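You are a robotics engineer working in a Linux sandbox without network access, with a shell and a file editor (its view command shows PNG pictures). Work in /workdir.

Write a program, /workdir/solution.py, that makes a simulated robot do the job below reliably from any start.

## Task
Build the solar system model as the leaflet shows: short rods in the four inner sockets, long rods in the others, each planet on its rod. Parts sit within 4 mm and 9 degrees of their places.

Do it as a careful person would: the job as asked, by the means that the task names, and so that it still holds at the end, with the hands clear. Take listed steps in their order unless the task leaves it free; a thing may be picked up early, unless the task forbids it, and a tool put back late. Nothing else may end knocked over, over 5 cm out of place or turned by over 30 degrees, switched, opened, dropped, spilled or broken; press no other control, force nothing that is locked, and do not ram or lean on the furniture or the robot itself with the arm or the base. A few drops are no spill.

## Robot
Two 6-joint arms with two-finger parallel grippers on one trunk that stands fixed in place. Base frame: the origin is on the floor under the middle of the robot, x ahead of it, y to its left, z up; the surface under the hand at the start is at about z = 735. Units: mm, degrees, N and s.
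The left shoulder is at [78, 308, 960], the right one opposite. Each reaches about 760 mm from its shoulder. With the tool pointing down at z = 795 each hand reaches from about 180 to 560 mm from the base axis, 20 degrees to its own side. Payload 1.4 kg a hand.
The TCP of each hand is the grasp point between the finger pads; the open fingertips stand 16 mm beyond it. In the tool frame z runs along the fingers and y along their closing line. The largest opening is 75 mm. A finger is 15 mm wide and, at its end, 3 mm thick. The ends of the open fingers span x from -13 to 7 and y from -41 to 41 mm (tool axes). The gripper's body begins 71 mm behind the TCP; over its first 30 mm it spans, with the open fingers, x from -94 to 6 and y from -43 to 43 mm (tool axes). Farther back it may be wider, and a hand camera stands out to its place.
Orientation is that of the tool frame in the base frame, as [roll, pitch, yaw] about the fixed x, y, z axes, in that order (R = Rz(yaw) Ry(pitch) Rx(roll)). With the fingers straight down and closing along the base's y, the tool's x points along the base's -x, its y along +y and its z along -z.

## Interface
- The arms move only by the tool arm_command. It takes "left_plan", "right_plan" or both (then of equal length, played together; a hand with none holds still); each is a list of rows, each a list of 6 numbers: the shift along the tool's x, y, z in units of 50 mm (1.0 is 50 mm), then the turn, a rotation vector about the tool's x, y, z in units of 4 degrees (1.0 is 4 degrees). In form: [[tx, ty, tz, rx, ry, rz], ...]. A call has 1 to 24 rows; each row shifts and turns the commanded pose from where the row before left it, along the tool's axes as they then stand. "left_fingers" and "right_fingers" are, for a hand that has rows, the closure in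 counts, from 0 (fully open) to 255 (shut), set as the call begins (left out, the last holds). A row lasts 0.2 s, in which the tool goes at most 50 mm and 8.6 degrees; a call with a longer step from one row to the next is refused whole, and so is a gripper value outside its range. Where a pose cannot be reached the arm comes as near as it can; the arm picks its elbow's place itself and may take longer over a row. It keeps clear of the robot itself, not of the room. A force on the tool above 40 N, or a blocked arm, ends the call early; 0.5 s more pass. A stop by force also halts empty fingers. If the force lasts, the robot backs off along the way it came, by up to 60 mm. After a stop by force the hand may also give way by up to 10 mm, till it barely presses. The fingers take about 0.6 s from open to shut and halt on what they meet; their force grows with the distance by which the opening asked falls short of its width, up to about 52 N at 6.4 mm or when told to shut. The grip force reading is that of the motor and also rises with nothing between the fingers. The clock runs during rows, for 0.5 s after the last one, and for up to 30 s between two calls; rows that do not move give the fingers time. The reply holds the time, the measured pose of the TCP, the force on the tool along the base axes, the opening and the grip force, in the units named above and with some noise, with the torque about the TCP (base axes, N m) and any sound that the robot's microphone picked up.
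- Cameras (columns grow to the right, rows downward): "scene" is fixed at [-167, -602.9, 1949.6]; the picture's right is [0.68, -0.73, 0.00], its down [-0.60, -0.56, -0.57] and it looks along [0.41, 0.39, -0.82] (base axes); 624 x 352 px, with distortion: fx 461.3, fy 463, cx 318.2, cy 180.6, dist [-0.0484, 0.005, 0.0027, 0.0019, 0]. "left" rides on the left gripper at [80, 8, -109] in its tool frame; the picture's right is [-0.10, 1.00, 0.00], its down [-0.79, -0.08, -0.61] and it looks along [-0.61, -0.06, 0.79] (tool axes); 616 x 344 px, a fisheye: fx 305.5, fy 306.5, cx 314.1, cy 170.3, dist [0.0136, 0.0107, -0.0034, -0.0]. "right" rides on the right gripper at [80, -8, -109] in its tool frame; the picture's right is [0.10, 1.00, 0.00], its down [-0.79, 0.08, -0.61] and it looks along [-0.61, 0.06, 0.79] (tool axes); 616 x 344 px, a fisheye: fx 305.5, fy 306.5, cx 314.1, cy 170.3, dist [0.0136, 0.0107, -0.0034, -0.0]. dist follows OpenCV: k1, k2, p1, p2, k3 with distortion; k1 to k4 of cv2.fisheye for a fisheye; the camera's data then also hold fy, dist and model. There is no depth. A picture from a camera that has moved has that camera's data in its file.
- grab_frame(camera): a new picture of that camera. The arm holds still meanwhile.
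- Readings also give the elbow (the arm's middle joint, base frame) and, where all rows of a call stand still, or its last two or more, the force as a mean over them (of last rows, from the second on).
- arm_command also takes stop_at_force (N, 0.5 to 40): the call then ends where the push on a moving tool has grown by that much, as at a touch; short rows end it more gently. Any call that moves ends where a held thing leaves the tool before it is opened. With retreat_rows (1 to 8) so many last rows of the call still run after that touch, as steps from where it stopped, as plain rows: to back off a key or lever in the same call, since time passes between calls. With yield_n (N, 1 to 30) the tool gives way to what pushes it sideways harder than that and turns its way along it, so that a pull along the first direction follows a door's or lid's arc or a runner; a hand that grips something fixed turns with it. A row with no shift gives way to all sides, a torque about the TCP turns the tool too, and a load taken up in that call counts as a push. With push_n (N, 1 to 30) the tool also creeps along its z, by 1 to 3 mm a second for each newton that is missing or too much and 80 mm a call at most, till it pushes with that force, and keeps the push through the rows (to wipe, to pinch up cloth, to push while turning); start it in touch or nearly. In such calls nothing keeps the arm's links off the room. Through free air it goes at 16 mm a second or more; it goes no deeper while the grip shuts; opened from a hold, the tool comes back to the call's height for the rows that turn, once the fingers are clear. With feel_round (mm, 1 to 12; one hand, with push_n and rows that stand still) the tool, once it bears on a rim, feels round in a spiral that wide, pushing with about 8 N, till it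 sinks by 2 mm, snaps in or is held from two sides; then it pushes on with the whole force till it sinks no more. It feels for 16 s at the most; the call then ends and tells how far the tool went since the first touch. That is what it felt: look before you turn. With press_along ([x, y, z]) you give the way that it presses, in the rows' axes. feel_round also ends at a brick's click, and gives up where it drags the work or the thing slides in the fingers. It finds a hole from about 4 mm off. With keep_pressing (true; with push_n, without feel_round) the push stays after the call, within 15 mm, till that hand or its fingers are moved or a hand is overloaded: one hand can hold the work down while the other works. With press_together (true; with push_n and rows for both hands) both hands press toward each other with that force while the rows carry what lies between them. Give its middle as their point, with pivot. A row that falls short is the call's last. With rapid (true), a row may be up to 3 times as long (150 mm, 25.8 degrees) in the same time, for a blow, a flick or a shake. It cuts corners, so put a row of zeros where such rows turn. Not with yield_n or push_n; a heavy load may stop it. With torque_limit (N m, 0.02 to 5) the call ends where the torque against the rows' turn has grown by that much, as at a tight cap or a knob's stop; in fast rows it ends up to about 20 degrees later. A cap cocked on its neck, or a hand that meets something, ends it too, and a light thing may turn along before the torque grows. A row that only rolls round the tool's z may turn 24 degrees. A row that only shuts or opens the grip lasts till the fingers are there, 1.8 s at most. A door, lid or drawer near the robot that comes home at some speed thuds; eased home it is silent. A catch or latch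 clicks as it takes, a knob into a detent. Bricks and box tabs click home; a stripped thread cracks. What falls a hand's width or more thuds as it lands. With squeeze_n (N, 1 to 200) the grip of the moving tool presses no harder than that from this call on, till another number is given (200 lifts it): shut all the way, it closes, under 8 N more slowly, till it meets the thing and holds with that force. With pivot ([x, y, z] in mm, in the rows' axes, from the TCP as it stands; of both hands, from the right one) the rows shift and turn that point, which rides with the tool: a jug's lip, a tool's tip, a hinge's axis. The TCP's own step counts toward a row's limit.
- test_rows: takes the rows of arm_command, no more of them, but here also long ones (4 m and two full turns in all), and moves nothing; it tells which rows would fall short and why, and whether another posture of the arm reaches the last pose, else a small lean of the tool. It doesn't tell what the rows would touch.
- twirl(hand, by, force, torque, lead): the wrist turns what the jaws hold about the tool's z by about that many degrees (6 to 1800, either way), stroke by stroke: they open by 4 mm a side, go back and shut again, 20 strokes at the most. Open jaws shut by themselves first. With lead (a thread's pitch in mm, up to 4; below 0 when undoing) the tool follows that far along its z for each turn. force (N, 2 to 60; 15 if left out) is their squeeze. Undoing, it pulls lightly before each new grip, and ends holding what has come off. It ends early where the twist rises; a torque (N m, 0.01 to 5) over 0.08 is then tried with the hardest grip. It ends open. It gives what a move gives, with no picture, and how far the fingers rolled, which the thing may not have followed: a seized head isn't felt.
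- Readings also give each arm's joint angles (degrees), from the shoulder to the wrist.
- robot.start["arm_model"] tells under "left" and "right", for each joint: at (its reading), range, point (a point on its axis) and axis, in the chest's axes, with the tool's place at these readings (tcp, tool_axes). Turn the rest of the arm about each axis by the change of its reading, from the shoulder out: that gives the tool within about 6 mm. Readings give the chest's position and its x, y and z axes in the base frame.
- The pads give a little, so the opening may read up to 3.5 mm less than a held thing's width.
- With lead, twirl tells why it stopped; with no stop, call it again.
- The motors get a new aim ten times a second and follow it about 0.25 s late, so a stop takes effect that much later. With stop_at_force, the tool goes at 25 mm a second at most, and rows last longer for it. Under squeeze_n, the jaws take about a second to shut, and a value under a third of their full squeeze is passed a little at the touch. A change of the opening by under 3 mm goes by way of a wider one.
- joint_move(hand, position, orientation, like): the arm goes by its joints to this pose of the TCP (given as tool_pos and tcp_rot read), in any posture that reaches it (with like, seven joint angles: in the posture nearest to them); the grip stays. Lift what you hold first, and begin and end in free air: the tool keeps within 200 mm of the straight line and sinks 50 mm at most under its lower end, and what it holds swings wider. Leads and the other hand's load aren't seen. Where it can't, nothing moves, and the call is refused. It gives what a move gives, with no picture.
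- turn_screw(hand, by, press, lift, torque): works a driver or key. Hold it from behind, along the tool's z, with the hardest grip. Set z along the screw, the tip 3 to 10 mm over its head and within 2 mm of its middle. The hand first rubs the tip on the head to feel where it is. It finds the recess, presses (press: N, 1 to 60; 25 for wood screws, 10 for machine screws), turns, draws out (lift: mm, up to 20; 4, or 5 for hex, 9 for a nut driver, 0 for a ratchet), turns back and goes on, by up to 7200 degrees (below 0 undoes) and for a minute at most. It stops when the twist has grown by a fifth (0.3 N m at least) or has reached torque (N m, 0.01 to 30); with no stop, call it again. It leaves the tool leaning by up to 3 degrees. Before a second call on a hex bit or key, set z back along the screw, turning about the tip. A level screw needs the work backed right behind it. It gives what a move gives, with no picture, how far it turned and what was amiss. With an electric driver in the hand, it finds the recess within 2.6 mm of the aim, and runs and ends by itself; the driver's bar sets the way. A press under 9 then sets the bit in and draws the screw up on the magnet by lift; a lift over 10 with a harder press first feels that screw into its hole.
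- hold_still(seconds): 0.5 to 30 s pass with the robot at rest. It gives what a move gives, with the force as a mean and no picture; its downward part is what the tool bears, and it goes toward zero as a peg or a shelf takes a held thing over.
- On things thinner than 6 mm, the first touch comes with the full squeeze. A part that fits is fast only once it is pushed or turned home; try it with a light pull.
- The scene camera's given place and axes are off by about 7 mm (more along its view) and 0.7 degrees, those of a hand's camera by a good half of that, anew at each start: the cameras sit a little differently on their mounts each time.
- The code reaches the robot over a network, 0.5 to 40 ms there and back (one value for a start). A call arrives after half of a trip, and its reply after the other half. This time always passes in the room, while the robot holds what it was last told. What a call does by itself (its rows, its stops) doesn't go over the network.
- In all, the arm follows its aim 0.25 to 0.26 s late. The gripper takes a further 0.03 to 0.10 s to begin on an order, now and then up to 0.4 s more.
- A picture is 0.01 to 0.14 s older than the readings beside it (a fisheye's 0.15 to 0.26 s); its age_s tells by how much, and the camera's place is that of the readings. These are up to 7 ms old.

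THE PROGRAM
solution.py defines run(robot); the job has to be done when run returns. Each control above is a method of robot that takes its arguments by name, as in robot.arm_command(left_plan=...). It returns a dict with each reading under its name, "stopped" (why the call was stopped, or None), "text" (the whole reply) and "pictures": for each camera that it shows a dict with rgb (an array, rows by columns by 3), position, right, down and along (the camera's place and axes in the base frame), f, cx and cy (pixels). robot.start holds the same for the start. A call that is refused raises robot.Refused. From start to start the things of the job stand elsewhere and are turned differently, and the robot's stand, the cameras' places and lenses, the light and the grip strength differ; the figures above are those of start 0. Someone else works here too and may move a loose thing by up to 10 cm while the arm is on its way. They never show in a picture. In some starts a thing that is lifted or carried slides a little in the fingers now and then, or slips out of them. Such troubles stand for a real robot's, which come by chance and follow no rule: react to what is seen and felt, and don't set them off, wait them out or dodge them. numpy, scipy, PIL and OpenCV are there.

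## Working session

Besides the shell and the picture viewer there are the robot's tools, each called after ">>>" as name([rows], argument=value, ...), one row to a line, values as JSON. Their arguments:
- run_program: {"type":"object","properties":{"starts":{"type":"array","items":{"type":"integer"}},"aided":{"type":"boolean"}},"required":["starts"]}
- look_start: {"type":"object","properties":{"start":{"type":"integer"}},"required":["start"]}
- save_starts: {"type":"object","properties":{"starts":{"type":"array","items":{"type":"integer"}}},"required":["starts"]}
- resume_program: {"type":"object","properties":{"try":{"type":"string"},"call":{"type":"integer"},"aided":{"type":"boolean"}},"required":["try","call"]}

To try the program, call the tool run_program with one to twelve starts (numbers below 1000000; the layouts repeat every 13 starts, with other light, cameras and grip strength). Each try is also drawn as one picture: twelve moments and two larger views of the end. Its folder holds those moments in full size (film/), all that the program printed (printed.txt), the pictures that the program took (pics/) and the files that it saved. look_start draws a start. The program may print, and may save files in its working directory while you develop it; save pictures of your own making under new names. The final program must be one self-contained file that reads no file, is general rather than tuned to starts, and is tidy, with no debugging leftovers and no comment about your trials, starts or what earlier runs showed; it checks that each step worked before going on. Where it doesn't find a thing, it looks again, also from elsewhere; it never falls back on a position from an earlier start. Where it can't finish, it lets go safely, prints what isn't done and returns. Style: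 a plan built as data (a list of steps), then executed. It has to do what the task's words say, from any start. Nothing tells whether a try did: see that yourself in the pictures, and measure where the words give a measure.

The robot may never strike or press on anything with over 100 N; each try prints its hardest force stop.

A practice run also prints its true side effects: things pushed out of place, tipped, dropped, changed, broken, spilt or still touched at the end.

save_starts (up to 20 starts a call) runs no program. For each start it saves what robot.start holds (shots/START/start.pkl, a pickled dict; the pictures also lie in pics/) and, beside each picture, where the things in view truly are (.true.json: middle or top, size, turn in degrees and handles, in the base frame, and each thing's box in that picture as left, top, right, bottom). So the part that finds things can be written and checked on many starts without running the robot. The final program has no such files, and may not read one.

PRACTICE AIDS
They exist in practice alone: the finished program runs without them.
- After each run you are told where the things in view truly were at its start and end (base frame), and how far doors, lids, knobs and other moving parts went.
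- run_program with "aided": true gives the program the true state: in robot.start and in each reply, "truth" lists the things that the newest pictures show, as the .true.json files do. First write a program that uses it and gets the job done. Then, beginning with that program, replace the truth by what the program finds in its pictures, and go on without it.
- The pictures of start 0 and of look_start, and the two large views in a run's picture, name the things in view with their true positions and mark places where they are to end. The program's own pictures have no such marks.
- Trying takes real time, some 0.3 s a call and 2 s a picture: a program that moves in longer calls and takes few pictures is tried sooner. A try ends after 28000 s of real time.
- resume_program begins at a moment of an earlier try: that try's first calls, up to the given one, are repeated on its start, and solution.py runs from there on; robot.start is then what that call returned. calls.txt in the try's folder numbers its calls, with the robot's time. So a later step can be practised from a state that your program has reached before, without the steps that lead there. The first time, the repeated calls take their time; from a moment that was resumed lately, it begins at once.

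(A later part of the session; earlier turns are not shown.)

```bash
cd /workdir; ls -la src dev runs | head -120; wc -l src/*.py
```

```text
dev:
total 754632
drwxr-xr-x 2 agent agent      4096 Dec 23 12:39 .
drwxr-xr-x 9 agent agent      4096 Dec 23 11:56 ..
-rw-r--r-- 1 agent agent      2234 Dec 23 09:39 base0.py
-rwxr-xr-x 1 agent agent       326 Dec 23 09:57 build.sh
-rw-r--r-- 1 agent agent       585 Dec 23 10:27 c1.py
-rw-r--r-- 1 agent agent      4917 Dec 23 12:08 common.py
-rw-r--r-- 1 agent agent       655 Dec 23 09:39 f1.py
-rw-r--r-- 1 agent agent      3615 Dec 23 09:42 f2.py
-rw-r--r-- 1 agent agent     38867 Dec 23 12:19 fine.pkl
-rw-r--r-- 1 agent agent      1702 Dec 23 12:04 g1.py
-rw-r--r-- 1 agent agent       935 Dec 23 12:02 g2.py
-rw-r--r-- 1 agent agent       194 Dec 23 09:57 hook.py
-rw-r--r-- 1 agent agent       467 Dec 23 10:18 j1.py
-rw-r--r-- 1 agent agent       347 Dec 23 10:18 j2.py
-rw-r--r-- 1 agent agent      1245 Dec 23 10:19 j3.py
-rw-r--r-- 1 agent agent      1059 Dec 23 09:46 k1.py
-rw-r--r-- 1 agent agent 771869151 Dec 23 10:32 keep.pkl
-rw-r--r-- 1 agent agent      2089 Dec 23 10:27 lib.py
-rw-r--r-- 1 agent agent       506 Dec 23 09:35 m1.py
-rw-r--r-- 1 agent agent      4220 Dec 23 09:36 m2.py
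-rw-r--r-- 1 agent agent      1759 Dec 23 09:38 m3.py
-rw-r--r-- 1 agent agent      1428 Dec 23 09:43 m4.py
-rw-r--r-- 1 agent agent      3235 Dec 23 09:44 m5.py
-rw-r--r-- 1 agent agent       721 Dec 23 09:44 m6.py
-rw-r--r-- 1 agent agent      4449 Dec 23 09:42 mounts.pkl
-rw-r--r-- 1 agent agent      1122 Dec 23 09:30 p2.py
-rw-r--r-- 1 agent agent      1327 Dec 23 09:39 p3.py
-rw-r--r-- 1 agent agent      1552 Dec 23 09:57 p4.py
-rw-r--r-- 1 agent agent      1468 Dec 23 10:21 p5.py
-rw-r--r-- 1 agent agent      1249 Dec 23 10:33 p6.py
-rw-r--r-- 1 agent agent      3228 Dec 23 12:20 p7.py
-rw-r--r-- 1 agent agent       924 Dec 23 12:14 p8.py
-rw-r--r-- 1 agent agent       985 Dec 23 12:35 p9.py
-rw-r--r-- 1 agent agent    235308 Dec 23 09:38 poses.pkl
-rw-r--r-- 1 agent agent      1656 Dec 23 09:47 r1.py
-rw-r--r-- 1 agent agent      4409 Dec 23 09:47 r2.py
-rw-r--r-- 1 agent agent      2251 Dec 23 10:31 s1.py
-rw-r--r-- 1 agent agent      1053 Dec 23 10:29 s2.py
-rw-r--r-- 1 agent agent      1486 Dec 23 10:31 s3.py
-rw-r--r-- 1 agent agent    396921 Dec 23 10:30 surveys.pkl
-rw-r--r-- 1 agent agent       519 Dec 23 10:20 t1.py
-rw-r--r-- 1 agent agent       550 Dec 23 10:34 t2.py
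-rw-r--r-- 1 agent agent       641 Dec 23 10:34 t3.py
-rw-r--r-- 1 agent agent      1237 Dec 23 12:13 v1.py
-rw-r--r-- 1 agent agent       950 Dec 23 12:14 v2.py
-rw-r--r-- 1 agent agent      1674 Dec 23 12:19 v3.py
-rw-r--r-- 1 agent agent       587 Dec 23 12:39 v4.py

runs:
total 124
drwxr-xr-x 31 agent agent 4096 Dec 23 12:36 .
drwxr-xr-x  9 agent agent 4096 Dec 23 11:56 ..
drwxr-xr-x  3 agent agent 4096 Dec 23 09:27 002_start12
drwxr-xr-x  4 agent agent 4096 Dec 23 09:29 003_start0
drwxr-xr-x  4 agent agent 4096 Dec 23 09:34 004_start0
drwxr-xr-x  4 agent agent 4096 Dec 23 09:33 004_start5
drwxr-xr-x  4 agent agent 4096 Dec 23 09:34 004_start7
drwxr-xr-x  4 agent agent 4096 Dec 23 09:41 005_start0
drwxr-xr-x  4 agent agent 4096 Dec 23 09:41 005_start5
drwxr-xr-x  4 agent agent 4096 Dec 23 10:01 006_start1
drwxr-xr-x  4 agent agent 4096 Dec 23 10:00 006_start8
drwxr-xr-x  4 agent agent 4096 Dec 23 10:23 007_start1
drwxr-xr-x  4 agent agent 4096 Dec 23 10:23 007_start4
drwxr-xr-x  4 agent agent 4096 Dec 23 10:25 008_start13
drwxr-xr-x  4 agent agent 4096 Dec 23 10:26 008_start15
drwxr-xr-x  4 agent agent 4096 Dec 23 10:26 008_start16
drwxr-xr-x  4 agent agent 4096 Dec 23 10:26 008_start18
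drwxr-xr-x  4 agent agent 4096 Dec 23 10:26 008_start19
drwxr-xr-x  4 agent agent 4096 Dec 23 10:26 008_start20
drwxr-xr-x  4 agent agent 4096 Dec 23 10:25 008_start21
drwxr-xr-x  4 agent agent 4096 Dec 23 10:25 008_start22
drwxr-xr-x  4 agent agent 4096 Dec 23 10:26 008_start23
drwxr-xr-x  4 agent agent 4096 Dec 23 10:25 008_start24
drwxr-xr-x  4 agent agent 4096 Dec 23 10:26 008_start25
drwxr-xr-x  4 agent agent 4096 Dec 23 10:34 009_start6
drwxr-xr-x  4 agent agent 4096 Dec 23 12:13 010_start8
drwxr-xr-x  4 agent agent 4096 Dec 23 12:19 011_start5
drwxr-xr-x  4 agent agent 4096 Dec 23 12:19 011_start8
drwxr-xr-x  4 agent agent 4096 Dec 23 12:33 012_start5
drwxr-xr-x  4 agent agent 4096 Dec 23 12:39 013_start21
drwxr-xr-x  4 agent agent 4096 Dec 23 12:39 013_start5

src:
total 80
drwxr-xr-x 2 agent agent 4096 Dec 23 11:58 .
drwxr-xr-x 9 agent agent 4096 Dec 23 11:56 ..
-rw-r--r-- 1 agent agent 5382 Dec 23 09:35 a_geometry.py
-rw-r--r-- 1 agent agent 7705 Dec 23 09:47 b_edges.py
-rw-r--r-- 1 agent agent 5255 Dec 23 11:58 c_kinematics.py
-rw-r--r-- 1 agent agent 5507 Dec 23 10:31 d_estimate.py
-rw-r--r-- 1 agent agent 2942 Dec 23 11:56 e_hand_shape.py
-rw-r--r-- 1 agent agent 6931 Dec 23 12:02 f_things.py
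-rw-r--r-- 1 agent agent 5326 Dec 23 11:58 g_world.py
-rw-r--r-- 1 agent agent 6356 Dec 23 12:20 h_hand.py
-rw-r--r-- 1 agent agent 2947 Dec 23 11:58 i_parts.py
-rw-r--r-- 1 agent agent 6700 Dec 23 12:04 j_planning.py
  157 src/a_geometry.py
  167 src/b_edges.py
  102 src/c_kinematics.py
  121 src/d_estimate.py
   54 src/e_hand_shape.py
  164 src/f_things.py
  101 src/g_world.py
  126 src/h_hand.py
   68 src/i_parts.py
  136 src/j_planning.py
 1196 total
```

```bash
cd /workdir; cat src/a_geometry.py src/b_edges.py src/c_kinematics.py
```

```text
"""Builds the solar system model: rods into the sockets of the base, then each planet on its rod."""
import itertools
import math

import cv2
import numpy as np
from scipy import ndimage

UP = np.array([0.0, 0.0, 1.0])


# ---------------------------------------------------------------- geometry

def unit(v):
    v = np.asarray(v, float)
    return v / np.maximum(np.linalg.norm(v, axis=-1, keepdims=True), 1e-12)


def norm(v):
    return float(np.linalg.norm(v))


def rot(v):
    """Rotation matrix of a rotation vector."""
    return cv2.Rodrigues(np.asarray(v, float))[0]


def rotvec(R):
    v = 0.5 * np.array([R[2, 1] - R[1, 2], R[0, 2] - R[2, 0], R[1, 0] - R[0, 1]])
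    s, c = norm(v), 0.5 * (np.trace(R) - 1)
    if s > 1e-3 or c > 0:
        return v * (math.atan2(s, c) / s if s > 1e-12 else 1.0)
    return cv2.Rodrigues(R)[0].ravel()


def turn(axis, degrees):
    return rot(np.asarray(axis, float) * math.radians(degrees))


def angle(a, b):
    return math.degrees(math.acos(np.clip(unit(a) @ unit(b), -1, 1)))


def swing(a, b):
    """The smallest rotation that takes direction a to direction b."""
    return turn(unit(np.cross(a, b)), angle(a, b))


def across(a):
    """Two unit vectors that are square to a and to each other."""
    u = unit(np.cross(a, UP if abs(unit(a)[2]) < 0.9 else [1.0, 0.0, 0.0]))
    return u, np.cross(unit(a), u)


def frame(R, p):
    T = np.eye(4)
    T[:3, :3], T[:3, 3] = R, p
    return T


def inv(T):
    return frame(T[:3, :3].T, -T[:3, :3].T @ T[:3, 3])


def carry(T, points):
    return np.asarray(points, float) @ T[:3, :3].T + T[:3, 3]


def shifted(T, d):
    return frame(T[:3, :3], T[:3, 3] + d)


def nudged(T, d):
    """T shifted by d[:3] and turned about its own origin by d[3:], both in the outer axes."""
    return frame(rot(d[3:]) @ T[:3, :3], T[:3, 3] + d[:3])


def gap(A, B):
    """The nudge that takes pose B to pose A."""
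    return np.concatenate([A[:3, 3] - B[:3, 3], rotvec(A[:3, :3] @ B[:3, :3].T)])


def from_euler(angles):
    return turn(UP, angles[2]) @ turn([0, 1, 0], angles[1]) @ turn([1, 0, 0], angles[0])


def aimed(yaw, pitch, roll=0.0):
    """Tool axes: fingers down, leaned forward by pitch towards the heading yaw, rolled about the fingers."""
    return turn(UP, yaw) @ turn([0, 1, 0], -pitch) @ np.diag([-1.0, 1.0, -1.0]) @ turn(UP, roll)


class Picture:
    """A camera picture with its lens; points and rays are in the camera's axes."""

    def __init__(self, data):
        self.rgb = np.asarray(data["rgb"], np.float32)
        self.size = np.array(self.rgb.shape[1::-1])
        self.focal = np.array([data["f"], data.get("fy", data["f"])], float)
        self.middle = np.array([data["cx"], data["cy"]], float)
        self.dist = np.asarray(data.get("dist", np.zeros(5)), float)
        self.fisheye = data.get("model") == "fisheye"
        u, _, vt = np.linalg.svd(np.column_stack([data["right"], data["down"], data["along"]]))
        self.given = frame(u @ vt, data["position"])
        self.pose = self.given

    def _bend(self, theta):
        k, t = self.dist, theta * theta
        return theta * (1 + t * (k[0] + t * (k[1] + t * (k[2] + t * k[3]))))

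    def _distort(self, xy):
        k1, k2, p1, p2, k3 = self.dist[:5]
        x, y = xy[..., 0], xy[..., 1]
        r2 = np.minimum(x * x + y * y, 2.0)
        radial = 1 + r2 * (k1 + r2 * (k2 + r2 * k3))
        return np.stack([x * radial + 2 * p1 * x * y + p2 * (r2 + 2 * x * x),
                         y * radial + p1 * (r2 + 2 * y * y) + 2 * p2 * x * y], -1)

    def pixels(self, points):
        P = np.asarray(points, float)
        if self.fisheye:
            r = np.maximum(np.hypot(P[..., 0], P[..., 1]), 1e-9)
            xy = P[..., :2] * (self._bend(np.minimum(np.arctan2(r, P[..., 2]), 1.6)) / r)[..., None]
        else:
            xy = self._distort(P[..., :2] / np.maximum(P[..., 2:], 1e-3))
        return xy * self.focal + self.middle

    def rays(self, pixels):
        seen = (np.asarray(pixels, float) - self.middle) / self.focal
        if self.fisheye:
            r = np.maximum(np.linalg.norm(seen, axis=-1), 1e-9)
            theta = r.copy()
            for _ in range(8):
                theta = theta + 0.9 * (r - self._bend(theta))
            return np.concatenate([seen * (np.sin(theta) / r)[..., None], np.cos(theta)[..., None]], -1)
        xy = seen.copy()
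        for _ in range(8):
            xy = xy + seen - self._distort(xy)
        return unit(np.concatenate([xy, np.ones_like(xy[..., :1])], -1))

    def project(self, points):
        """Pixels of points of the room."""
        return self.pixels(carry(inv(self.pose), points))

    def on_plane(self, pixels, z):
        """Where the rays of these pixels meet the level plane at height z."""
        d = self.rays(pixels) @ self.pose[:3, :3].T
        return self.pose[:3, 3] + d * ((z - self.pose[2, 3]) / np.minimum(d[..., 2:], -1e-3))

    def inside(self, pixels, margin=0):
        return np.all((pixels >= margin) & (pixels <= self.size - 1 - margin), axis=-1)

    def sample(self, pixels, image=None):
        image = self.rgb if image is None else image
        p = np.asarray(pixels, np.float32)
        grid = p.reshape(p.shape[0], -1, 2)
        out = cv2.remap(image, grid, None, cv2.INTER_LINEAR, borderMode=cv2.BORDER_REPLICATE)
        return out.reshape(p.shape[:-1] + image.shape[2:])


# ---------------------------------------------------------------- outlines and edges

class Outline:
    """Points on the visible outline of a thing, each with its tangent and its outward direction."""

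    def __init__(self, points, tangents, outward, part=0):
        self.points = np.asarray(points, float).reshape(-1, 3)
        self.tangents = np.broadcast_to(tangents, self.points.shape)
        self.outward = np.broadcast_to(outward, self.points.shape)
        self.part = np.broadcast_to(part, len(self.points))

    def __len__(self):
        return len(self.points)

    def __getitem__(self, keep):
        return Outline(self.points[keep], self.tangents[keep], self.outward[keep], self.part[keep])

    def flipped(self):
        return Outline(self.points, self.tangents, -self.outward, self.part)


def joined(outlines):
    return Outline(*(np.concatenate([getattr(o, name) for o in outlines])
                     for name in ("points", "tangents", "outward", "part")))


def circle(middle, axis, radius, count, part=0):
    u, v = across(axis)
    a = (np.arange(count) + 0.5)[:, None] * (2 * np.pi / count)
    out = np.cos(a) * u + np.sin(a) * v
    return Outline(middle + radius * out, np.cross(unit(axis), out), out, part)


def segment(a, b, outward, count, part=0):
    a, b = np.asarray(a, float), np.asarray(b, float)
    s = (np.arange(count) + 0.5)[:, None] / count
    return Outline(a + s * (b - a), unit(b - a), unit(outward), part)


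def ball_outline(eye, middle, radius, count, part=0):
    sight = np.asarray(eye) - middle
    k = min(radius / norm(sight), 0.99)
    return circle(middle + unit(sight) * radius * k, sight, radius * math.sqrt(1 - k * k), count, part)


def post_outline(eye, foot, top, radius, round_count, side_count, part=0):
    """The outline of a cylinder, as its foot's arc, its two sides and its top's arc."""
    foot, top = np.asarray(foot, float), np.asarray(top, float)
    axis = unit(top - foot)
    sight = eye - foot
    flat = sight - axis * (sight @ axis)
    k = min(radius / max(norm(flat), 1e-6), 1.0)
    arcs = []
    for end, way in ((foot, -axis), (top, axis)):
        ring = circle(end, axis, radius, round_count, part)
        near = ring.outward @ unit(flat) > k
        arcs.append(ring[~near if (eye - end) @ way > 0 else near])
    sides = []
    for sign in (1, -1):
        out = k * unit(flat) + sign * math.sqrt(1 - k * k) * np.cross(axis, unit(flat))
        sides.append(segment(foot + radius * out, top + radius * out, out, side_count if k < 1 else 0, part))
    return arcs[0], joined(sides), arcs[1]


def hidden(eye, points, solids):
    """Which points lie behind one of the solids, each a capsule (end, end, radius)."""
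    mask = np.zeros(len(points), bool)
    length = np.linalg.norm(points - eye, axis=1)
    d = (points - eye) / length[:, None]
    for a, b, radius in solids:
        e, w = b - a, a - eye
        de, dw = d @ e, d @ w
        s = np.clip((de * dw - e @ w) / np.maximum(e @ e - de * de, 1e-6), 0, 1)
        t = np.clip(dw + s * de, 0, length)
        mask |= np.linalg.norm(w + s[:, None] * e - t[:, None] * d, axis=1) < radius
    return mask


def find_edges(picture, to_camera, outline, reach, likeness=None, blocked=None):
    """Looks along the normal of each outline point for the edge in the picture.

    likeness is an image that is 1 inside the outline and 0 outside. Returns the outline points that
    found an edge, the edges' pixels, their normals, and how many points were in view.
    """
    P = carry(to_camera, outline.points)
    R = to_camera[:3, :3]
    at = picture.pixels(P)
    along = unit(picture.pixels(P + 0.2 * outline.tangents @ R.T) - at)
    normal = np.stack([-along[:, 1], along[:, 0]], 1)
    side = np.sum(normal * (picture.pixels(P + 0.2 * outline.outward @ R.T) - at), 1)
    normal *= np.where(side < 0, -1, 1)[:, None]
    keep = picture.inside(at, 3) & (P[:, 2] > 5)
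    if blocked is not None and len(at):
        keep &= picture.sample(at, blocked) < 0.5
    outline, at, along, normal = outline[keep], at[keep], along[keep], normal[keep]
    if not len(at):
        return outline, at, normal, 0
    s = np.arange(-reach - 3, reach + 3.01, 0.5)
    line = at[:, None] + s[None, :, None] * normal[:, None]
    colours = sum(picture.sample(line + k * along[:, None]) for k in (-0.8, 0, 0.8)) / 3
    slope = np.linalg.norm(ndimage.gaussian_filter1d(colours, 1.4, axis=1, order=1), axis=2) * 2
    score = slope / (slope + 6.0)
    if likeness is not None:
        like = ndimage.uniform_filter1d(picture.sample(line, likeness), 3, axis=1)
        score = score * np.clip(np.roll(like, 5, 1) - np.roll(like, -5, 1), 0, 1)
    peak = (slope >= np.roll(slope, 1, 1)) & (slope > np.roll(slope, -1, 1)) & (np.abs(s) <= reach)
    score = score * peak * picture.inside(line, 2)
    if blocked is not None:
        score = score * (picture.sample(line, blocked) < 0.5)
    best = np.argmax(score * np.exp(-0.5 * (s / (1.2 * reach)) ** 2), 1).clip(1, len(s) - 2)
    n = np.arange(len(at))
    a, b, c = slope[n, best - 1], slope[n, best], slope[n, best + 1]
    offset = s[best] + 0.25 * (c - a) / np.maximum(2 * b - a - c, 1e-6)
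    good = score[n, best] > 0.15
    return outline[good], (at + offset[:, None] * normal)[good], normal[good], len(at)


def pixel_slopes(picture, P, normals):
    """How far each point's image moves along its normal as the point moves in the camera's axes."""
    at = picture.pixels(P)
    return np.stack([np.sum((picture.pixels(P + 0.05 * e) - at) * normals, 1) / 0.05 for e in np.eye(3)], 1)


class Fit:
    """A thing's pose in the camera's axes, what the edges tell about it, and how many of them agree."""

    def __init__(self, pose, seen=0, parts=(), information=None, pull=None):
        self.pose, self.seen, self.parts = pose, seen, np.asarray(parts, int)
        self.information = np.zeros((6, 6)) if information is None else information
        self.pull = np.zeros(6) if pull is None else pull
        self.hits = len(self.parts)
        self.share = self.hits / max(seen, 1)


def fit_pose(picture, guess, spread, outline_of, reaches, likeness=None, blocked=None):
    """Fits a thing's pose in the camera's axes to the edges in a picture.

    spread is the covariance of the guess (as a nudge), outline_of gives the thing's outline for an
    eye in the thing's own axes, and reaches are the search distances of the rounds, in pixels.
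    """
    pose, prior = guess, np.linalg.inv(spread)
    fit = Fit(pose)
    for reach in reaches:
        found, pixels, normals, seen = find_edges(picture, pose, outline_of(inv(pose)[:3, 3]), reach,
                                                  likeness, blocked)
        if len(found) < 4:
            return Fit(pose, seen)
        width = max(0.7, reach / 2)
        for scale in (2 * width, width, width, width):
            P = carry(pose, found.points)
            miss = np.sum((pixels - picture.pixels(P)) * normals, 1)
            slopes = pixel_slopes(picture, P, normals)
            J = np.hstack([slopes, np.cross(P - pose[:3, 3], slopes)])
            w = (1 + (miss / scale) ** 2) ** -2 / scale ** 2
            information, pull = J.T @ (J * w[:, None]), J.T @ (w * miss)
            step = np.linalg.solve(information + prior, pull + prior @ gap(guess, pose))
            pose = nudged(pose, step)
        fit = Fit(pose, seen, found.part[np.abs(miss) < 1.0], information, pull - information @ step)
    return fit


def chroma(rgb):
    """Colour without its brightness."""
    logs = np.log(np.asarray(rgb, np.float32) + 6.0)
    return np.stack([logs[..., 0] - logs[..., 2], logs[..., 1] - 0.5 * (logs[..., 0] + logs[..., 2])], -1)


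# ---------------------------------------------------------------- the arms' kinematics

JOINTS = [0, 1, 3, 4, 5, 6]


def spin(axis, radians):
    """Rotation matrices about one axis, for an array of angles."""
    K = np.cross(np.eye(3), axis)
    a = np.asarray(radians)[..., None, None]
    return np.eye(3) + np.sin(a) * K + (1 - np.cos(a)) * (K @ K)


def wrap(radians):
    return (radians + np.pi) % (2 * np.pi) - np.pi


class Chain:
    """One arm as its motors report it: a turntable, three joints in a plane, a side joint and a roll."""

    def __init__(self, model, chest):
        self.at = np.radians(np.array(model["at"], float)[JOINTS])
        self.limits = np.radians(np.array(model["range"], float)[JOINTS])
        self.points = np.array(model["point"], float)[JOINTS] + chest
        self.axes = unit(np.array(model["axis"], float)[JOINTS])
        u, _, vt = np.linalg.svd(np.array(model["tool_axes"], float).T)
        self.rest = frame(u @ vt, np.array(model["tcp"], float) + chest)
        self.foot = self.points[0]
        self.ahead = unit(np.cross(self.axes[1], UP))
        self.wrist = self.points[5] + self.axes[5] * ((self.points[4] - self.points[5]) @ self.axes[5])
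        self.wrist_in_tool = carry(inv(self.rest), self.wrist)
        upper, lower = (self._flat(self.points[i + 1] - self.points[i]) for i in (1, 2))
        straight = self.at[2] + np.angle(lower / upper)
        self.limits[2, 0] = max(self.limits[2, 0], straight + math.radians(8))

    def forward(self, q):
        """The tool's pose, and the matrix that turns joint steps into a nudge of the tool."""
        T, points, axes = np.eye(4), [], []
        for point, axis, change in zip(self.points, self.axes, q - self.at):
            points.append(carry(T, point))
            axes.append(T[:3, :3] @ axis)
            R = rot(axis * change)
            T = T @ frame(R, point - R @ point)
        T = T @ self.rest
        return T, np.hstack([np.cross(axes, T[:3, 3] - np.array(points)), axes]).T

    def _flat(self, v):
        return v @ self.ahead + 1j * v[..., 2]

    def inverse(self, R, p):
        """Joint angles for arrays of tool poses; a pose out of reach gets a straight elbow."""
        wrist = p + R @ self.wrist_in_tool - self.foot
        heading = wrap(np.arctan2(wrist[:, 1], wrist[:, 0]) - math.atan2(self.ahead[1], self.ahead[0]))
        back = spin(UP, -heading)
        R, wrist = back @ R, np.einsum("nij,nj->ni", back, wrist)
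        shoulder, elbow, knuckle, rest_wrist = (self._flat(v - self.foot) for v in (*self.points[1:4], self.wrist))
        last = self._flat(R[:, :, 2])
        last = last / np.maximum(np.abs(last), 1e-9) * abs(rest_wrist - knuckle)
        reach = self._flat(wrist) - last - shoulder
        upper, lower = elbow - shoulder, knuckle - elbow
        cosine = (abs(upper) ** 2 + np.abs(reach) ** 2 - abs(lower) ** 2) / (2 * abs(upper) * np.abs(reach))
        first = reach / np.abs(reach) * abs(upper) * np.exp(1j * np.arccos(np.clip(cosine, -1, 1)))
        a, b, c = (-np.angle(now / then) for now, then in
                   ((first, upper), (reach - first, lower), (last, rest_wrist - knuckle)))
        local = spin(self.axes[1], -c) @ R
        side, z0 = self.axes[4], self.rest[:3, 2]
        lean = np.arctan2(np.cross(z0, local[:, :, 2]) @ side, local[:, :, 2] @ z0)
        x = np.einsum("nij,nj->ni", spin(side, -lean), local[:, :, 0])
        roll = np.arctan2(np.cross(self.rest[:3, 0], x) @ self.axes[5], x @ self.rest[:3, 0])
        q = self.at + np.stack([heading * self.axes[0][2], a, b - a, c - b, lean, roll], 1)
        middle = self.limits.mean(1)
        return middle + wrap(q - middle)

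    def room(self, q):
        """How far, in degrees, these joint angles stay from the nearest end."""
        return np.degrees(np.minimum(q - self.limits[:, 0], self.limits[:, 1] - q).min(-1))

    def solve(self, T):
        """Exact joint angles for one tool pose."""
        q = self.inverse(T[None, :3, :3], T[None, :3, 3])[0]
        for _ in range(2):
            now, J = self.forward(q)
            q = q + np.clip(np.linalg.lstsq(J, gap(T, now), rcond=1e-7)[0], -0.01, 0.01)
        return q

    def forearm(self, q):
        """Points along the forearm, for an array of joint angles."""
        change = q - self.at
        shoulder, elbow, knuckle = (self._flat(point - self.foot) for point in self.points[1:4])
        upper = shoulder + (elbow - shoulder) * np.exp(-1j * change[:, 1:2])
        flat = upper + (knuckle - elbow) * np.exp(-1j * (change[:, 1:2] + change[:, 2:3])) * np.linspace(0.3, 1, 5)
        ahead = spin(self.axes[0], change[:, 0]) @ self.ahead
        return self.foot + flat.real[..., None] * ahead[:, None] + flat.imag[..., None] * UP

    def loads(self, q):
        """The weight's torque on the three joints of the arm's plane, roughly, in N m."""
        change = np.cumsum((q - self.at)[..., 1:4], axis=-1)
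        ends = (self.points[2], self.points[3], self.rest[:3, 3] - 100 * self.rest[:3, 2])
        links = np.array([self._flat(b - a) for a, b in zip(self.points[1:4], ends)])
        moments = (links * np.exp(-1j * change)).real * [0.030, 0.018, 0.011]
        return np.cumsum(moments[..., ::-1], axis=-1)[..., ::-1]
```

```bash
cd /workdir; cat src/d_estimate.py src/e_hand_shape.py src/f_things.py
```

```text
# ---------------------------------------------------------------- where the hands and the fixtures truly are

TABLE = 735.0
HANDS = ("left", "right")
DEGREE = math.pi / 180


class Estimate:
    """A Kalman filter over the arms' errors and the places of the flat things that stand on the table.

    An arm has joint offsets, a shift, sag under weight, a small error of its camera's mount and a
    passing error (backlash) that fades as it moves. A fixture has x, y and its turn.
    """

    OFFSET, SHIFT, SAG, MOUNT, PASSING = slice(0, 6), slice(6, 9), slice(9, 12), slice(12, 18), slice(18, 24)
    PASSING_SPREAD = np.array([0.8] * 3 + [0.15 * DEGREE] * 3)
    ARM_SPREAD = np.concatenate([np.array([1.0, 2.5, 1.5, 3.5, 2.0, 2.5]) * DEGREE, [60.0] * 3,
                                 np.array([0.1, 0.3, 0.6]) * DEGREE, [0.4] * 3, [0.2 * DEGREE] * 3, PASSING_SPREAD])
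    EDGE_FLOOR = np.diag([0.15] * 3 + [0.06 * DEGREE] * 3) ** 2

    def __init__(self, chains):
        self.chains = chains
        self.index = {hand: np.arange(24) + 24 * i for i, hand in enumerate(HANDS)}
        self.x = np.zeros(48)
        self.P = np.diag(np.tile(self.ARM_SPREAD, 2) ** 2)
        self.mount = {}
        self.last_q = {}
        for hand, y in zip(HANDS, (150, -150)):
            self.pin(hand, frame(aimed(0, 0), [370, y, 850]), 5.0)

    def pin(self, hand, read, mm):
        """Enters that, whatever the joints' errors, the fingertips lie about this near to their reading here."""
        H = np.zeros((3, len(self.x)))
        H[:, self.index[hand]] = self.true_tool(hand, read)[1][:3]
        self.P = self.P - self.P @ H.T @ np.linalg.solve(H @ self.P @ H.T + mm * mm * np.eye(3), H @ self.P)

    def knows(self, name):
        return name in self.index

    def put(self, name, pose):
        """Enters a fixture anew, forgetting where it was."""
        if name not in self.index:
            self.index[name] = np.arange(3) + len(self.x)
            self.x, self.P = np.pad(self.x, (0, 3)), np.pad(self.P, (0, 3))
        i = self.index[name]
        self.x[i] = pose[0, 3], pose[1, 3], math.atan2(pose[1, 0], pose[0, 0])
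        self.P[i, :] = self.P[:, i] = 0
        self.loosen(name, 40.0, 10.0)

    def loosen(self, name, mm, degrees):
        i = self.index[name]
        self.P[i, i] += np.array([mm, mm, degrees * DEGREE]) ** 2

    def fixture(self, name, x=None):
        px, py, yaw = (self.x if x is None else x)[self.index[name]]
        return frame(rot(UP * yaw), [px, py, TABLE])

    def joint_errors(self, hand, q, x=None):
        e = (self.x if x is None else x)[self.index[hand]]
        errors = np.zeros(np.shape(q)) + e[self.OFFSET]
        errors[..., 1:4] += e[self.SAG] * self.chains[hand].loads(q)
        return errors

    def shift(self, hand):
        return self.x[self.index[hand]][self.SHIFT]

    def true_tool(self, hand, read, x=None):
        """The true pose of the tool for a read one, and its slopes along the arm's errors."""
        chain, e = self.chains[hand], (self.x if x is None else x)[self.index[hand]]
        q = chain.solve(read)
        T, J = chain.forward(q + self.joint_errors(hand, q, x))
        T = shifted(T @ inv(chain.forward(q)[0]) @ read, e[self.SHIFT])
        own = np.kron(np.eye(2), T[:3, :3])
        T = nudged(T, own @ e[self.MOUNT] + e[self.PASSING])
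        return T, np.hstack([J, np.eye(6, 3), J[:, 1:4] * chain.loads(q), own, np.eye(6)])

    def reading_for(self, hand, T):
        """The pose that the motors read when the tool is truly at T."""
        chain = self.chains[hand]
        q = chain.solve(shifted(T, -self.shift(hand)))
        read = chain.forward(q - self.joint_errors(hand, q))[0]
        for _ in range(3):
            read = nudged(read, gap(T, self.true_tool(hand, read)[0]))
        return read

    def moved(self, hand, read):
        """Lets the passing error fade by how far the arm went since its last picture."""
        q = self.chains[hand].solve(read)
        way = np.degrees(np.abs(q - self.last_q.get(hand, q)).max())
        self.last_q[hand] = q
        keep = math.exp(-way / 25) * (1 - 0.15 * min(way / 0.5, 1))
        i = self.index[hand][self.PASSING]
        self.x[i] *= keep
        self.P[i, :] *= keep
        self.P[:, i] *= keep
        self.P[i, i] += (1 - keep * keep) * self.PASSING_SPREAD ** 2

    def expected(self, hand, read, name, x=None):
        """A fixture's pose in the hand camera's axes, and its slopes along the state."""
        T, J = self.true_tool(hand, read, x)
        eye, thing = inv(T @ self.mount[hand]), self.fixture(name, x)
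        lever = np.eye(6)
        lever[:3, 3:] = np.cross(np.eye(3), T[:3, 3] - thing[:3, 3])
        H = np.zeros((6, len(self.x)))
        H[:, self.index[hand]] = -lever @ J
        H[:, self.index[name]] = np.eye(6)[:, [0, 1, 5]]
        return eye @ thing, np.kron(np.eye(2), eye[:3, :3]) @ H

    def update(self, hand, read, name, fit):
        soften = np.linalg.inv(np.eye(6) + fit.information @ self.EDGE_FLOOR)
        information, pull = soften @ fit.information, soften @ fit.pull
        x = self.x
        for _ in range(3):
            pose, H = self.expected(hand, read, name, x)
            gain = self.P @ H.T @ np.linalg.inv(np.eye(6) + information @ H @ self.P @ H.T)
            x = self.x + gain @ (pull + information @ (gap(fit.pose, pose) + H @ (x - self.x)))
        self.x = x
        self.P = self.P - gain @ information @ H @ self.P
        self.P = 0.5 * (self.P + self.P.T)


# ---------------------------------------------------------------- the shape of a hand

OPEN = 75.0
FINGER_BACK = np.array([[-6.15, -0.43, 11.5], [-42.2, 1.7, -28.5]])
FINGER_FRONT = np.array([[6.9, 2.8, 14.3], [7.15, 7.5, -12.9], [7.25, 25.0, -55.2]])
FINGER_SECTIONS = ((16, -3, 3), (4, -13, 4.5), (-13, -28, 7.5), (-34, -47, 16.5), (-55, -66, 25), (-71, -80, 25))


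def finger_outline(width):
    def edge(a, b, outward, count, part):
        return segment(a + 0.06 * (b - a), b + 0.06 * (a - b), outward, count, part)

    edges = []
    for part, side in enumerate((1, -1)):
        back, front = ((corners + [0, width / 2, 0]) * [1, side, 1] for corners in (FINGER_BACK, FINGER_FRONT))
        edges += [edge(*back, [0, -side, 0], 24, part), edge(*front[:2], [0, side, 0], 12, part),
                  edge(*front[1:], [0, side, 0], 20, part),
                  segment(front[0] - [0, 2.0 * side, 0], front[0] - [0, 0.75 * side, 0], UP, 3, part)]
    return joined(edges)


def hand_mask(picture, mount, width, margin=3):
    """An image that is 1 where the hand's own fingers and body hide the room."""
    blocks = []
    for side in (1, -1):
        rings = [np.array([[x, side * (width / 2 + y), z] for x, y in ((back, 0), (7.3, 0), (7.3, thick))])
                 for z, back, thick in FINGER_SECTIONS]
        blocks += [np.vstack(pair) for pair in zip(rings, rings[1:])]
    for y in (-45, -15, 15):
        blocks.append(np.array([[x, y + dy, z] for x, z in ((9, -62), (9, -110), (-20, -62)) for dy in (0, 30)]))
    mask = np.zeros(picture.rgb.shape[:2], np.uint8)
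    for corners in blocks:
        points = (corners[:, None] + corners[None]).reshape(-1, 3) / 2
        cv2.fillConvexPoly(mask, cv2.convexHull(np.int32(np.round(picture.pixels(carry(inv(mount), points))))), 1)
    grown = cv2.getStructuringElement(cv2.MORPH_ELLIPSE, (2 * margin + 1, 2 * margin + 1))
    return cv2.dilate(mask, grown).astype(np.float32)


def hand_balls(width):
    """Balls (x, y, z, radius, in the tool's axes) that together cover a hand with this opening."""
    balls = []
    depths, backs, thicks = np.array(FINGER_SECTIONS, float)[::-1].T
    for z in (14, 9, 3, -4, -12, -21, -31, -43, -58):
        back, radius = np.interp(z, depths, backs), np.interp(z, depths, thicks) / 2 + 0.5
        count = int((7 - back) / max(1.6 * radius, 5.0)) + 1
        for x in np.linspace(back + 0.8 * radius, 7 - 0.8 * radius, max(count, 2)):
            balls += [(x, side * (width / 2 + radius - 0.5), z, radius) for side in (1, -1)]
    balls += [(x, side * (width / 2 + 12), -58, 13) for x in (-68, -83) for side in (1, -1)]
    balls += [(x, y, -86, 18) for x in np.linspace(-79, -9, 4) for y in np.linspace(-30, 30, 3)]
    balls += [(-44, 0, z, 40) for z in (-130, -170, -210, -250)] + [(-95, 0, -200, 42)]
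    balls += [(x, 0, -120, 14) for x in (5, 25, 45, 65)] + [(88, y, -119, 18) for y in (-8, 8)]
    return np.array(balls, float)


# ---------------------------------------------------------------- the things of the job

WOOD = np.array([170.0, 150.0, 120.0])
SOCKETS = {"Mercury": (-11.84, 54.88), "Venus": (-43.03, -50.43), "Earth": (-73.77, 19.18), "Mars": (28.68, -81.60),
           "Jupiter": (66.16, 71.67), "Saturn": (101.64, -38.40), "Uranus": (-75.00, 91.65),
           "Neptune": (-38.46, -121.57)}


def at(xy, z):
    return np.array([xy[0], xy[1], z], float)


def ramp(value, zero, one):
    return np.clip((value - zero) / (one - zero), 0, 1)


def corner_distance(a, b):
    """The distance from a corner's region, given the distances from its two sides."""
    return np.where((a > 0) & (b > 0), np.hypot(a, b), np.maximum(a, b))


class View(Picture):
    """A picture of a hand's camera, balanced so that the table has its usual colour."""

    def __init__(self, data, hand):
        super().__init__(data)
        self.hand, self.width = hand.name, hand.width
        self.read = self.given @ inv(hand.given_mount)
        self.raw = self.rgb
        self.prepare(hand.balance, hand.estimate.mount[hand.name])

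    def prepare(self, balance, mount):
        self.rgb = (self.raw * balance).astype(np.float32)
        smooth = cv2.GaussianBlur(self.rgb, (0, 0), 0.7)
        self.warmth, self.green = np.moveaxis(chroma(smooth), -1, 0).copy()
        self.light = np.log((smooth.mean(2) + 6) / np.float32(WOOD.mean() + 6))
        self.blocked = hand_mask(self, mount, self.width)

    def cool(self):
        return -self.warmth / 0.4

    def navy(self):
        return ramp(self.warmth, -0.15, -0.4) * ramp(self.light, -0.3, -0.6)

    def slate(self):
        return ramp(self.warmth, 0.1, -0.1) * ramp(self.warmth, -0.65, -0.45) * ramp(self.green, -0.08, -0.02)

    def orange(self):
        return ramp(self.warmth, 0.8, 1.3)

    def white(self):
        return ramp(self.warmth, 0.3, 0.18) * ramp(self.light, -0.3, -0.05)


class Base:
    """The disc with the sun and the eight sockets."""

    name, yaws = "base", [0]
    RADIUS, TOP, SOCKET_TOP, SOCKET_RADIUS = 140.0, 17.3, 33.6, 7.25
    SUN, SUN_RADIUS = np.array([0.0, 0.0, 30.0]), 32.0
    likeness = staticmethod(View.cool)

    def patches(self):
        """Points where a colour is expected (weight over 0) or not expected, for the first search."""
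        def ring(*radii):
            return np.vstack([circle(np.zeros(3), UP, radius, 24).points for radius in radii])
        return [(View.navy, self.TOP, ring(65, 95, 120), 0.45), (View.navy, self.TOP, ring(165), -0.3),
                (View.orange, 35, ring(8, 18), 0.25)]

    def outline(self, eye, sockets=True):
        sun = ball_outline(eye, self.SUN, self.SUN_RADIUS, 60, 9).flipped()
        edges = [circle(UP * self.TOP, UP, self.RADIUS, 200, 8), sun[sun.points[:, 2] > self.TOP]]
        for i, xy in enumerate(SOCKETS.values() if sockets else ()):
            post = post_outline(eye, at(xy, self.TOP), at(xy, self.SOCKET_TOP), self.SOCKET_RADIUS, 24, 5, i)
            edges += [edge.flipped() for edge in post]
        return joined(edges)

    def solids(self):
        return [(self.SUN, self.SUN, self.SUN_RADIUS - 0.5)] + [
            (at(xy, self.TOP), at(xy, self.SOCKET_TOP - 5), self.SOCKET_RADIUS - 0.5) for xy in SOCKETS.values()]

    def gaps(self, p):
        """How far points lie beside it and above it."""
        return np.hypot(p[..., 0], p[..., 1]) - self.RADIUS, p[..., 2] - self.TOP


class Board:
    """A flat board with eight wooden posts on it."""

    TOP, yaws = 8.0, range(-90, 90, 4)
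    likeness = staticmethod(View.cool)

    def __init__(self, name, half, places, posts):
        self.name, self.half, self.posts = name, np.array(half), posts
        self.places = list(itertools.product(*places))

    def patches(self):
        def border(by):
            x, y = self.half + by
            return np.array([(a * x, b * y, 0) for a in np.linspace(-1, 1, 11) for b in np.linspace(-1, 1, 5)
                             if abs(a) == 1 or abs(b) == 1])
        return [(View.slate, self.TOP, np.vstack([border(-8), border(-45)]), 0.55),
                (View.slate, self.TOP, border(12), -0.45)]

    def outline(self, eye):
        edges = []
        for k, way in enumerate(np.array([[1.0, 0, 0], [-1, 0, 0], [0, 1, 0], [0, -1, 0]])):
            out, length = self.half[k // 2], self.half[1 - k // 2]
            middle, along = way * out + UP * (0 if eye @ way > out else self.TOP), np.cross(UP, way) * (length - 2)
            edges.append(segment(middle - along, middle + along, way, int(length / 5), 8 + k))
        low, high, radius = self.posts[0]
        for i, xy in enumerate(self.places):
            post = post_outline(eye, at(xy, low), at(xy, high), radius, 20, int((high - low) / 4), i)
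            edges += [edge.flipped() for edge in post[:3 if len(self.posts) == 1 else 2]]
        return joined(edges)

    def solids(self):
        return [(at(xy, low), at(xy, high - 0.6 * radius), radius - 0.5)
                for xy in self.places for low, high, radius in self.posts]

    def gaps(self, p):
        return (np.abs(p[..., :2]) - self.half).max(-1), p[..., 2] - self.TOP


class Leaflet:
    """The leaning board with the leaflet; its origin is the middle of its lower edge."""

    name, yaws = "leaflet", range(-48, 49, 4)
    HALF, FOOT, RISE = 211.5, np.array([0.0, 0.0, 3.0]), np.array([149.5, 0.0, 262.0])

    @staticmethod
    def likeness(view):
        return (view.light - 1.5 * view.warmth) / 0.3

    def patches(self):
        def row(share, ys):
            return np.array([self.FOOT + share * self.RISE + [0, y, 0] for y in ys])
        lower = np.linspace(-200, 200, 21)
        patches = [(View.white, 12, row(0.035, lower), 0.25), (View.white, 0, row(-0.08, lower), -0.25)]
        for share in (0.1, 0.25, 0.45, 0.7):
            z = self.FOOT[2] + share * self.RISE[2]
            patches += [(View.white, z, row(share, [-203, -140, -70, 0, 70, 140, 203]), 0.0625),
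                        (View.white, z, row(share, [-235, -223, 223, 235]), -0.0625)]
        return patches

    def outline(self, eye):
        a, b = self.FOOT + [0, self.HALF, 0], self.FOOT - [0, self.HALF, 0]
        return joined([segment(a, b, -self.RISE, 50, 0), segment(a + self.RISE, b + self.RISE, self.RISE, 40, 1),
                       segment(a, a + self.RISE, [0, 1, 0], 40, 2), segment(b, b + self.RISE, [0, -1, 0], 40, 3)])

    def solids(self):
        return []

    def gaps(self, p):
        before = (p - self.FOOT) @ unit(np.cross(self.RISE, [0, 1, 0]))
        return corner_distance(np.abs(p[..., 1]) - self.HALF, before), p[..., 2] - self.FOOT[2] - self.RISE[2]


BASE, LEAFLET = Base(), Leaflet()
RACK = Board("rack", (119.6, 54.4), ((-90, -30, 30, 90), (-30, 30)), [(8, 24, 7.4)])
TRAY = Board("tray", (149.2, 79.4), ((-114, -38, 38, 114), (-43, 43)), [(8, 16, 7.14), (16, 24, 3.9)])
FIXTURES = (BASE, RACK, TRAY, LEAFLET)
```

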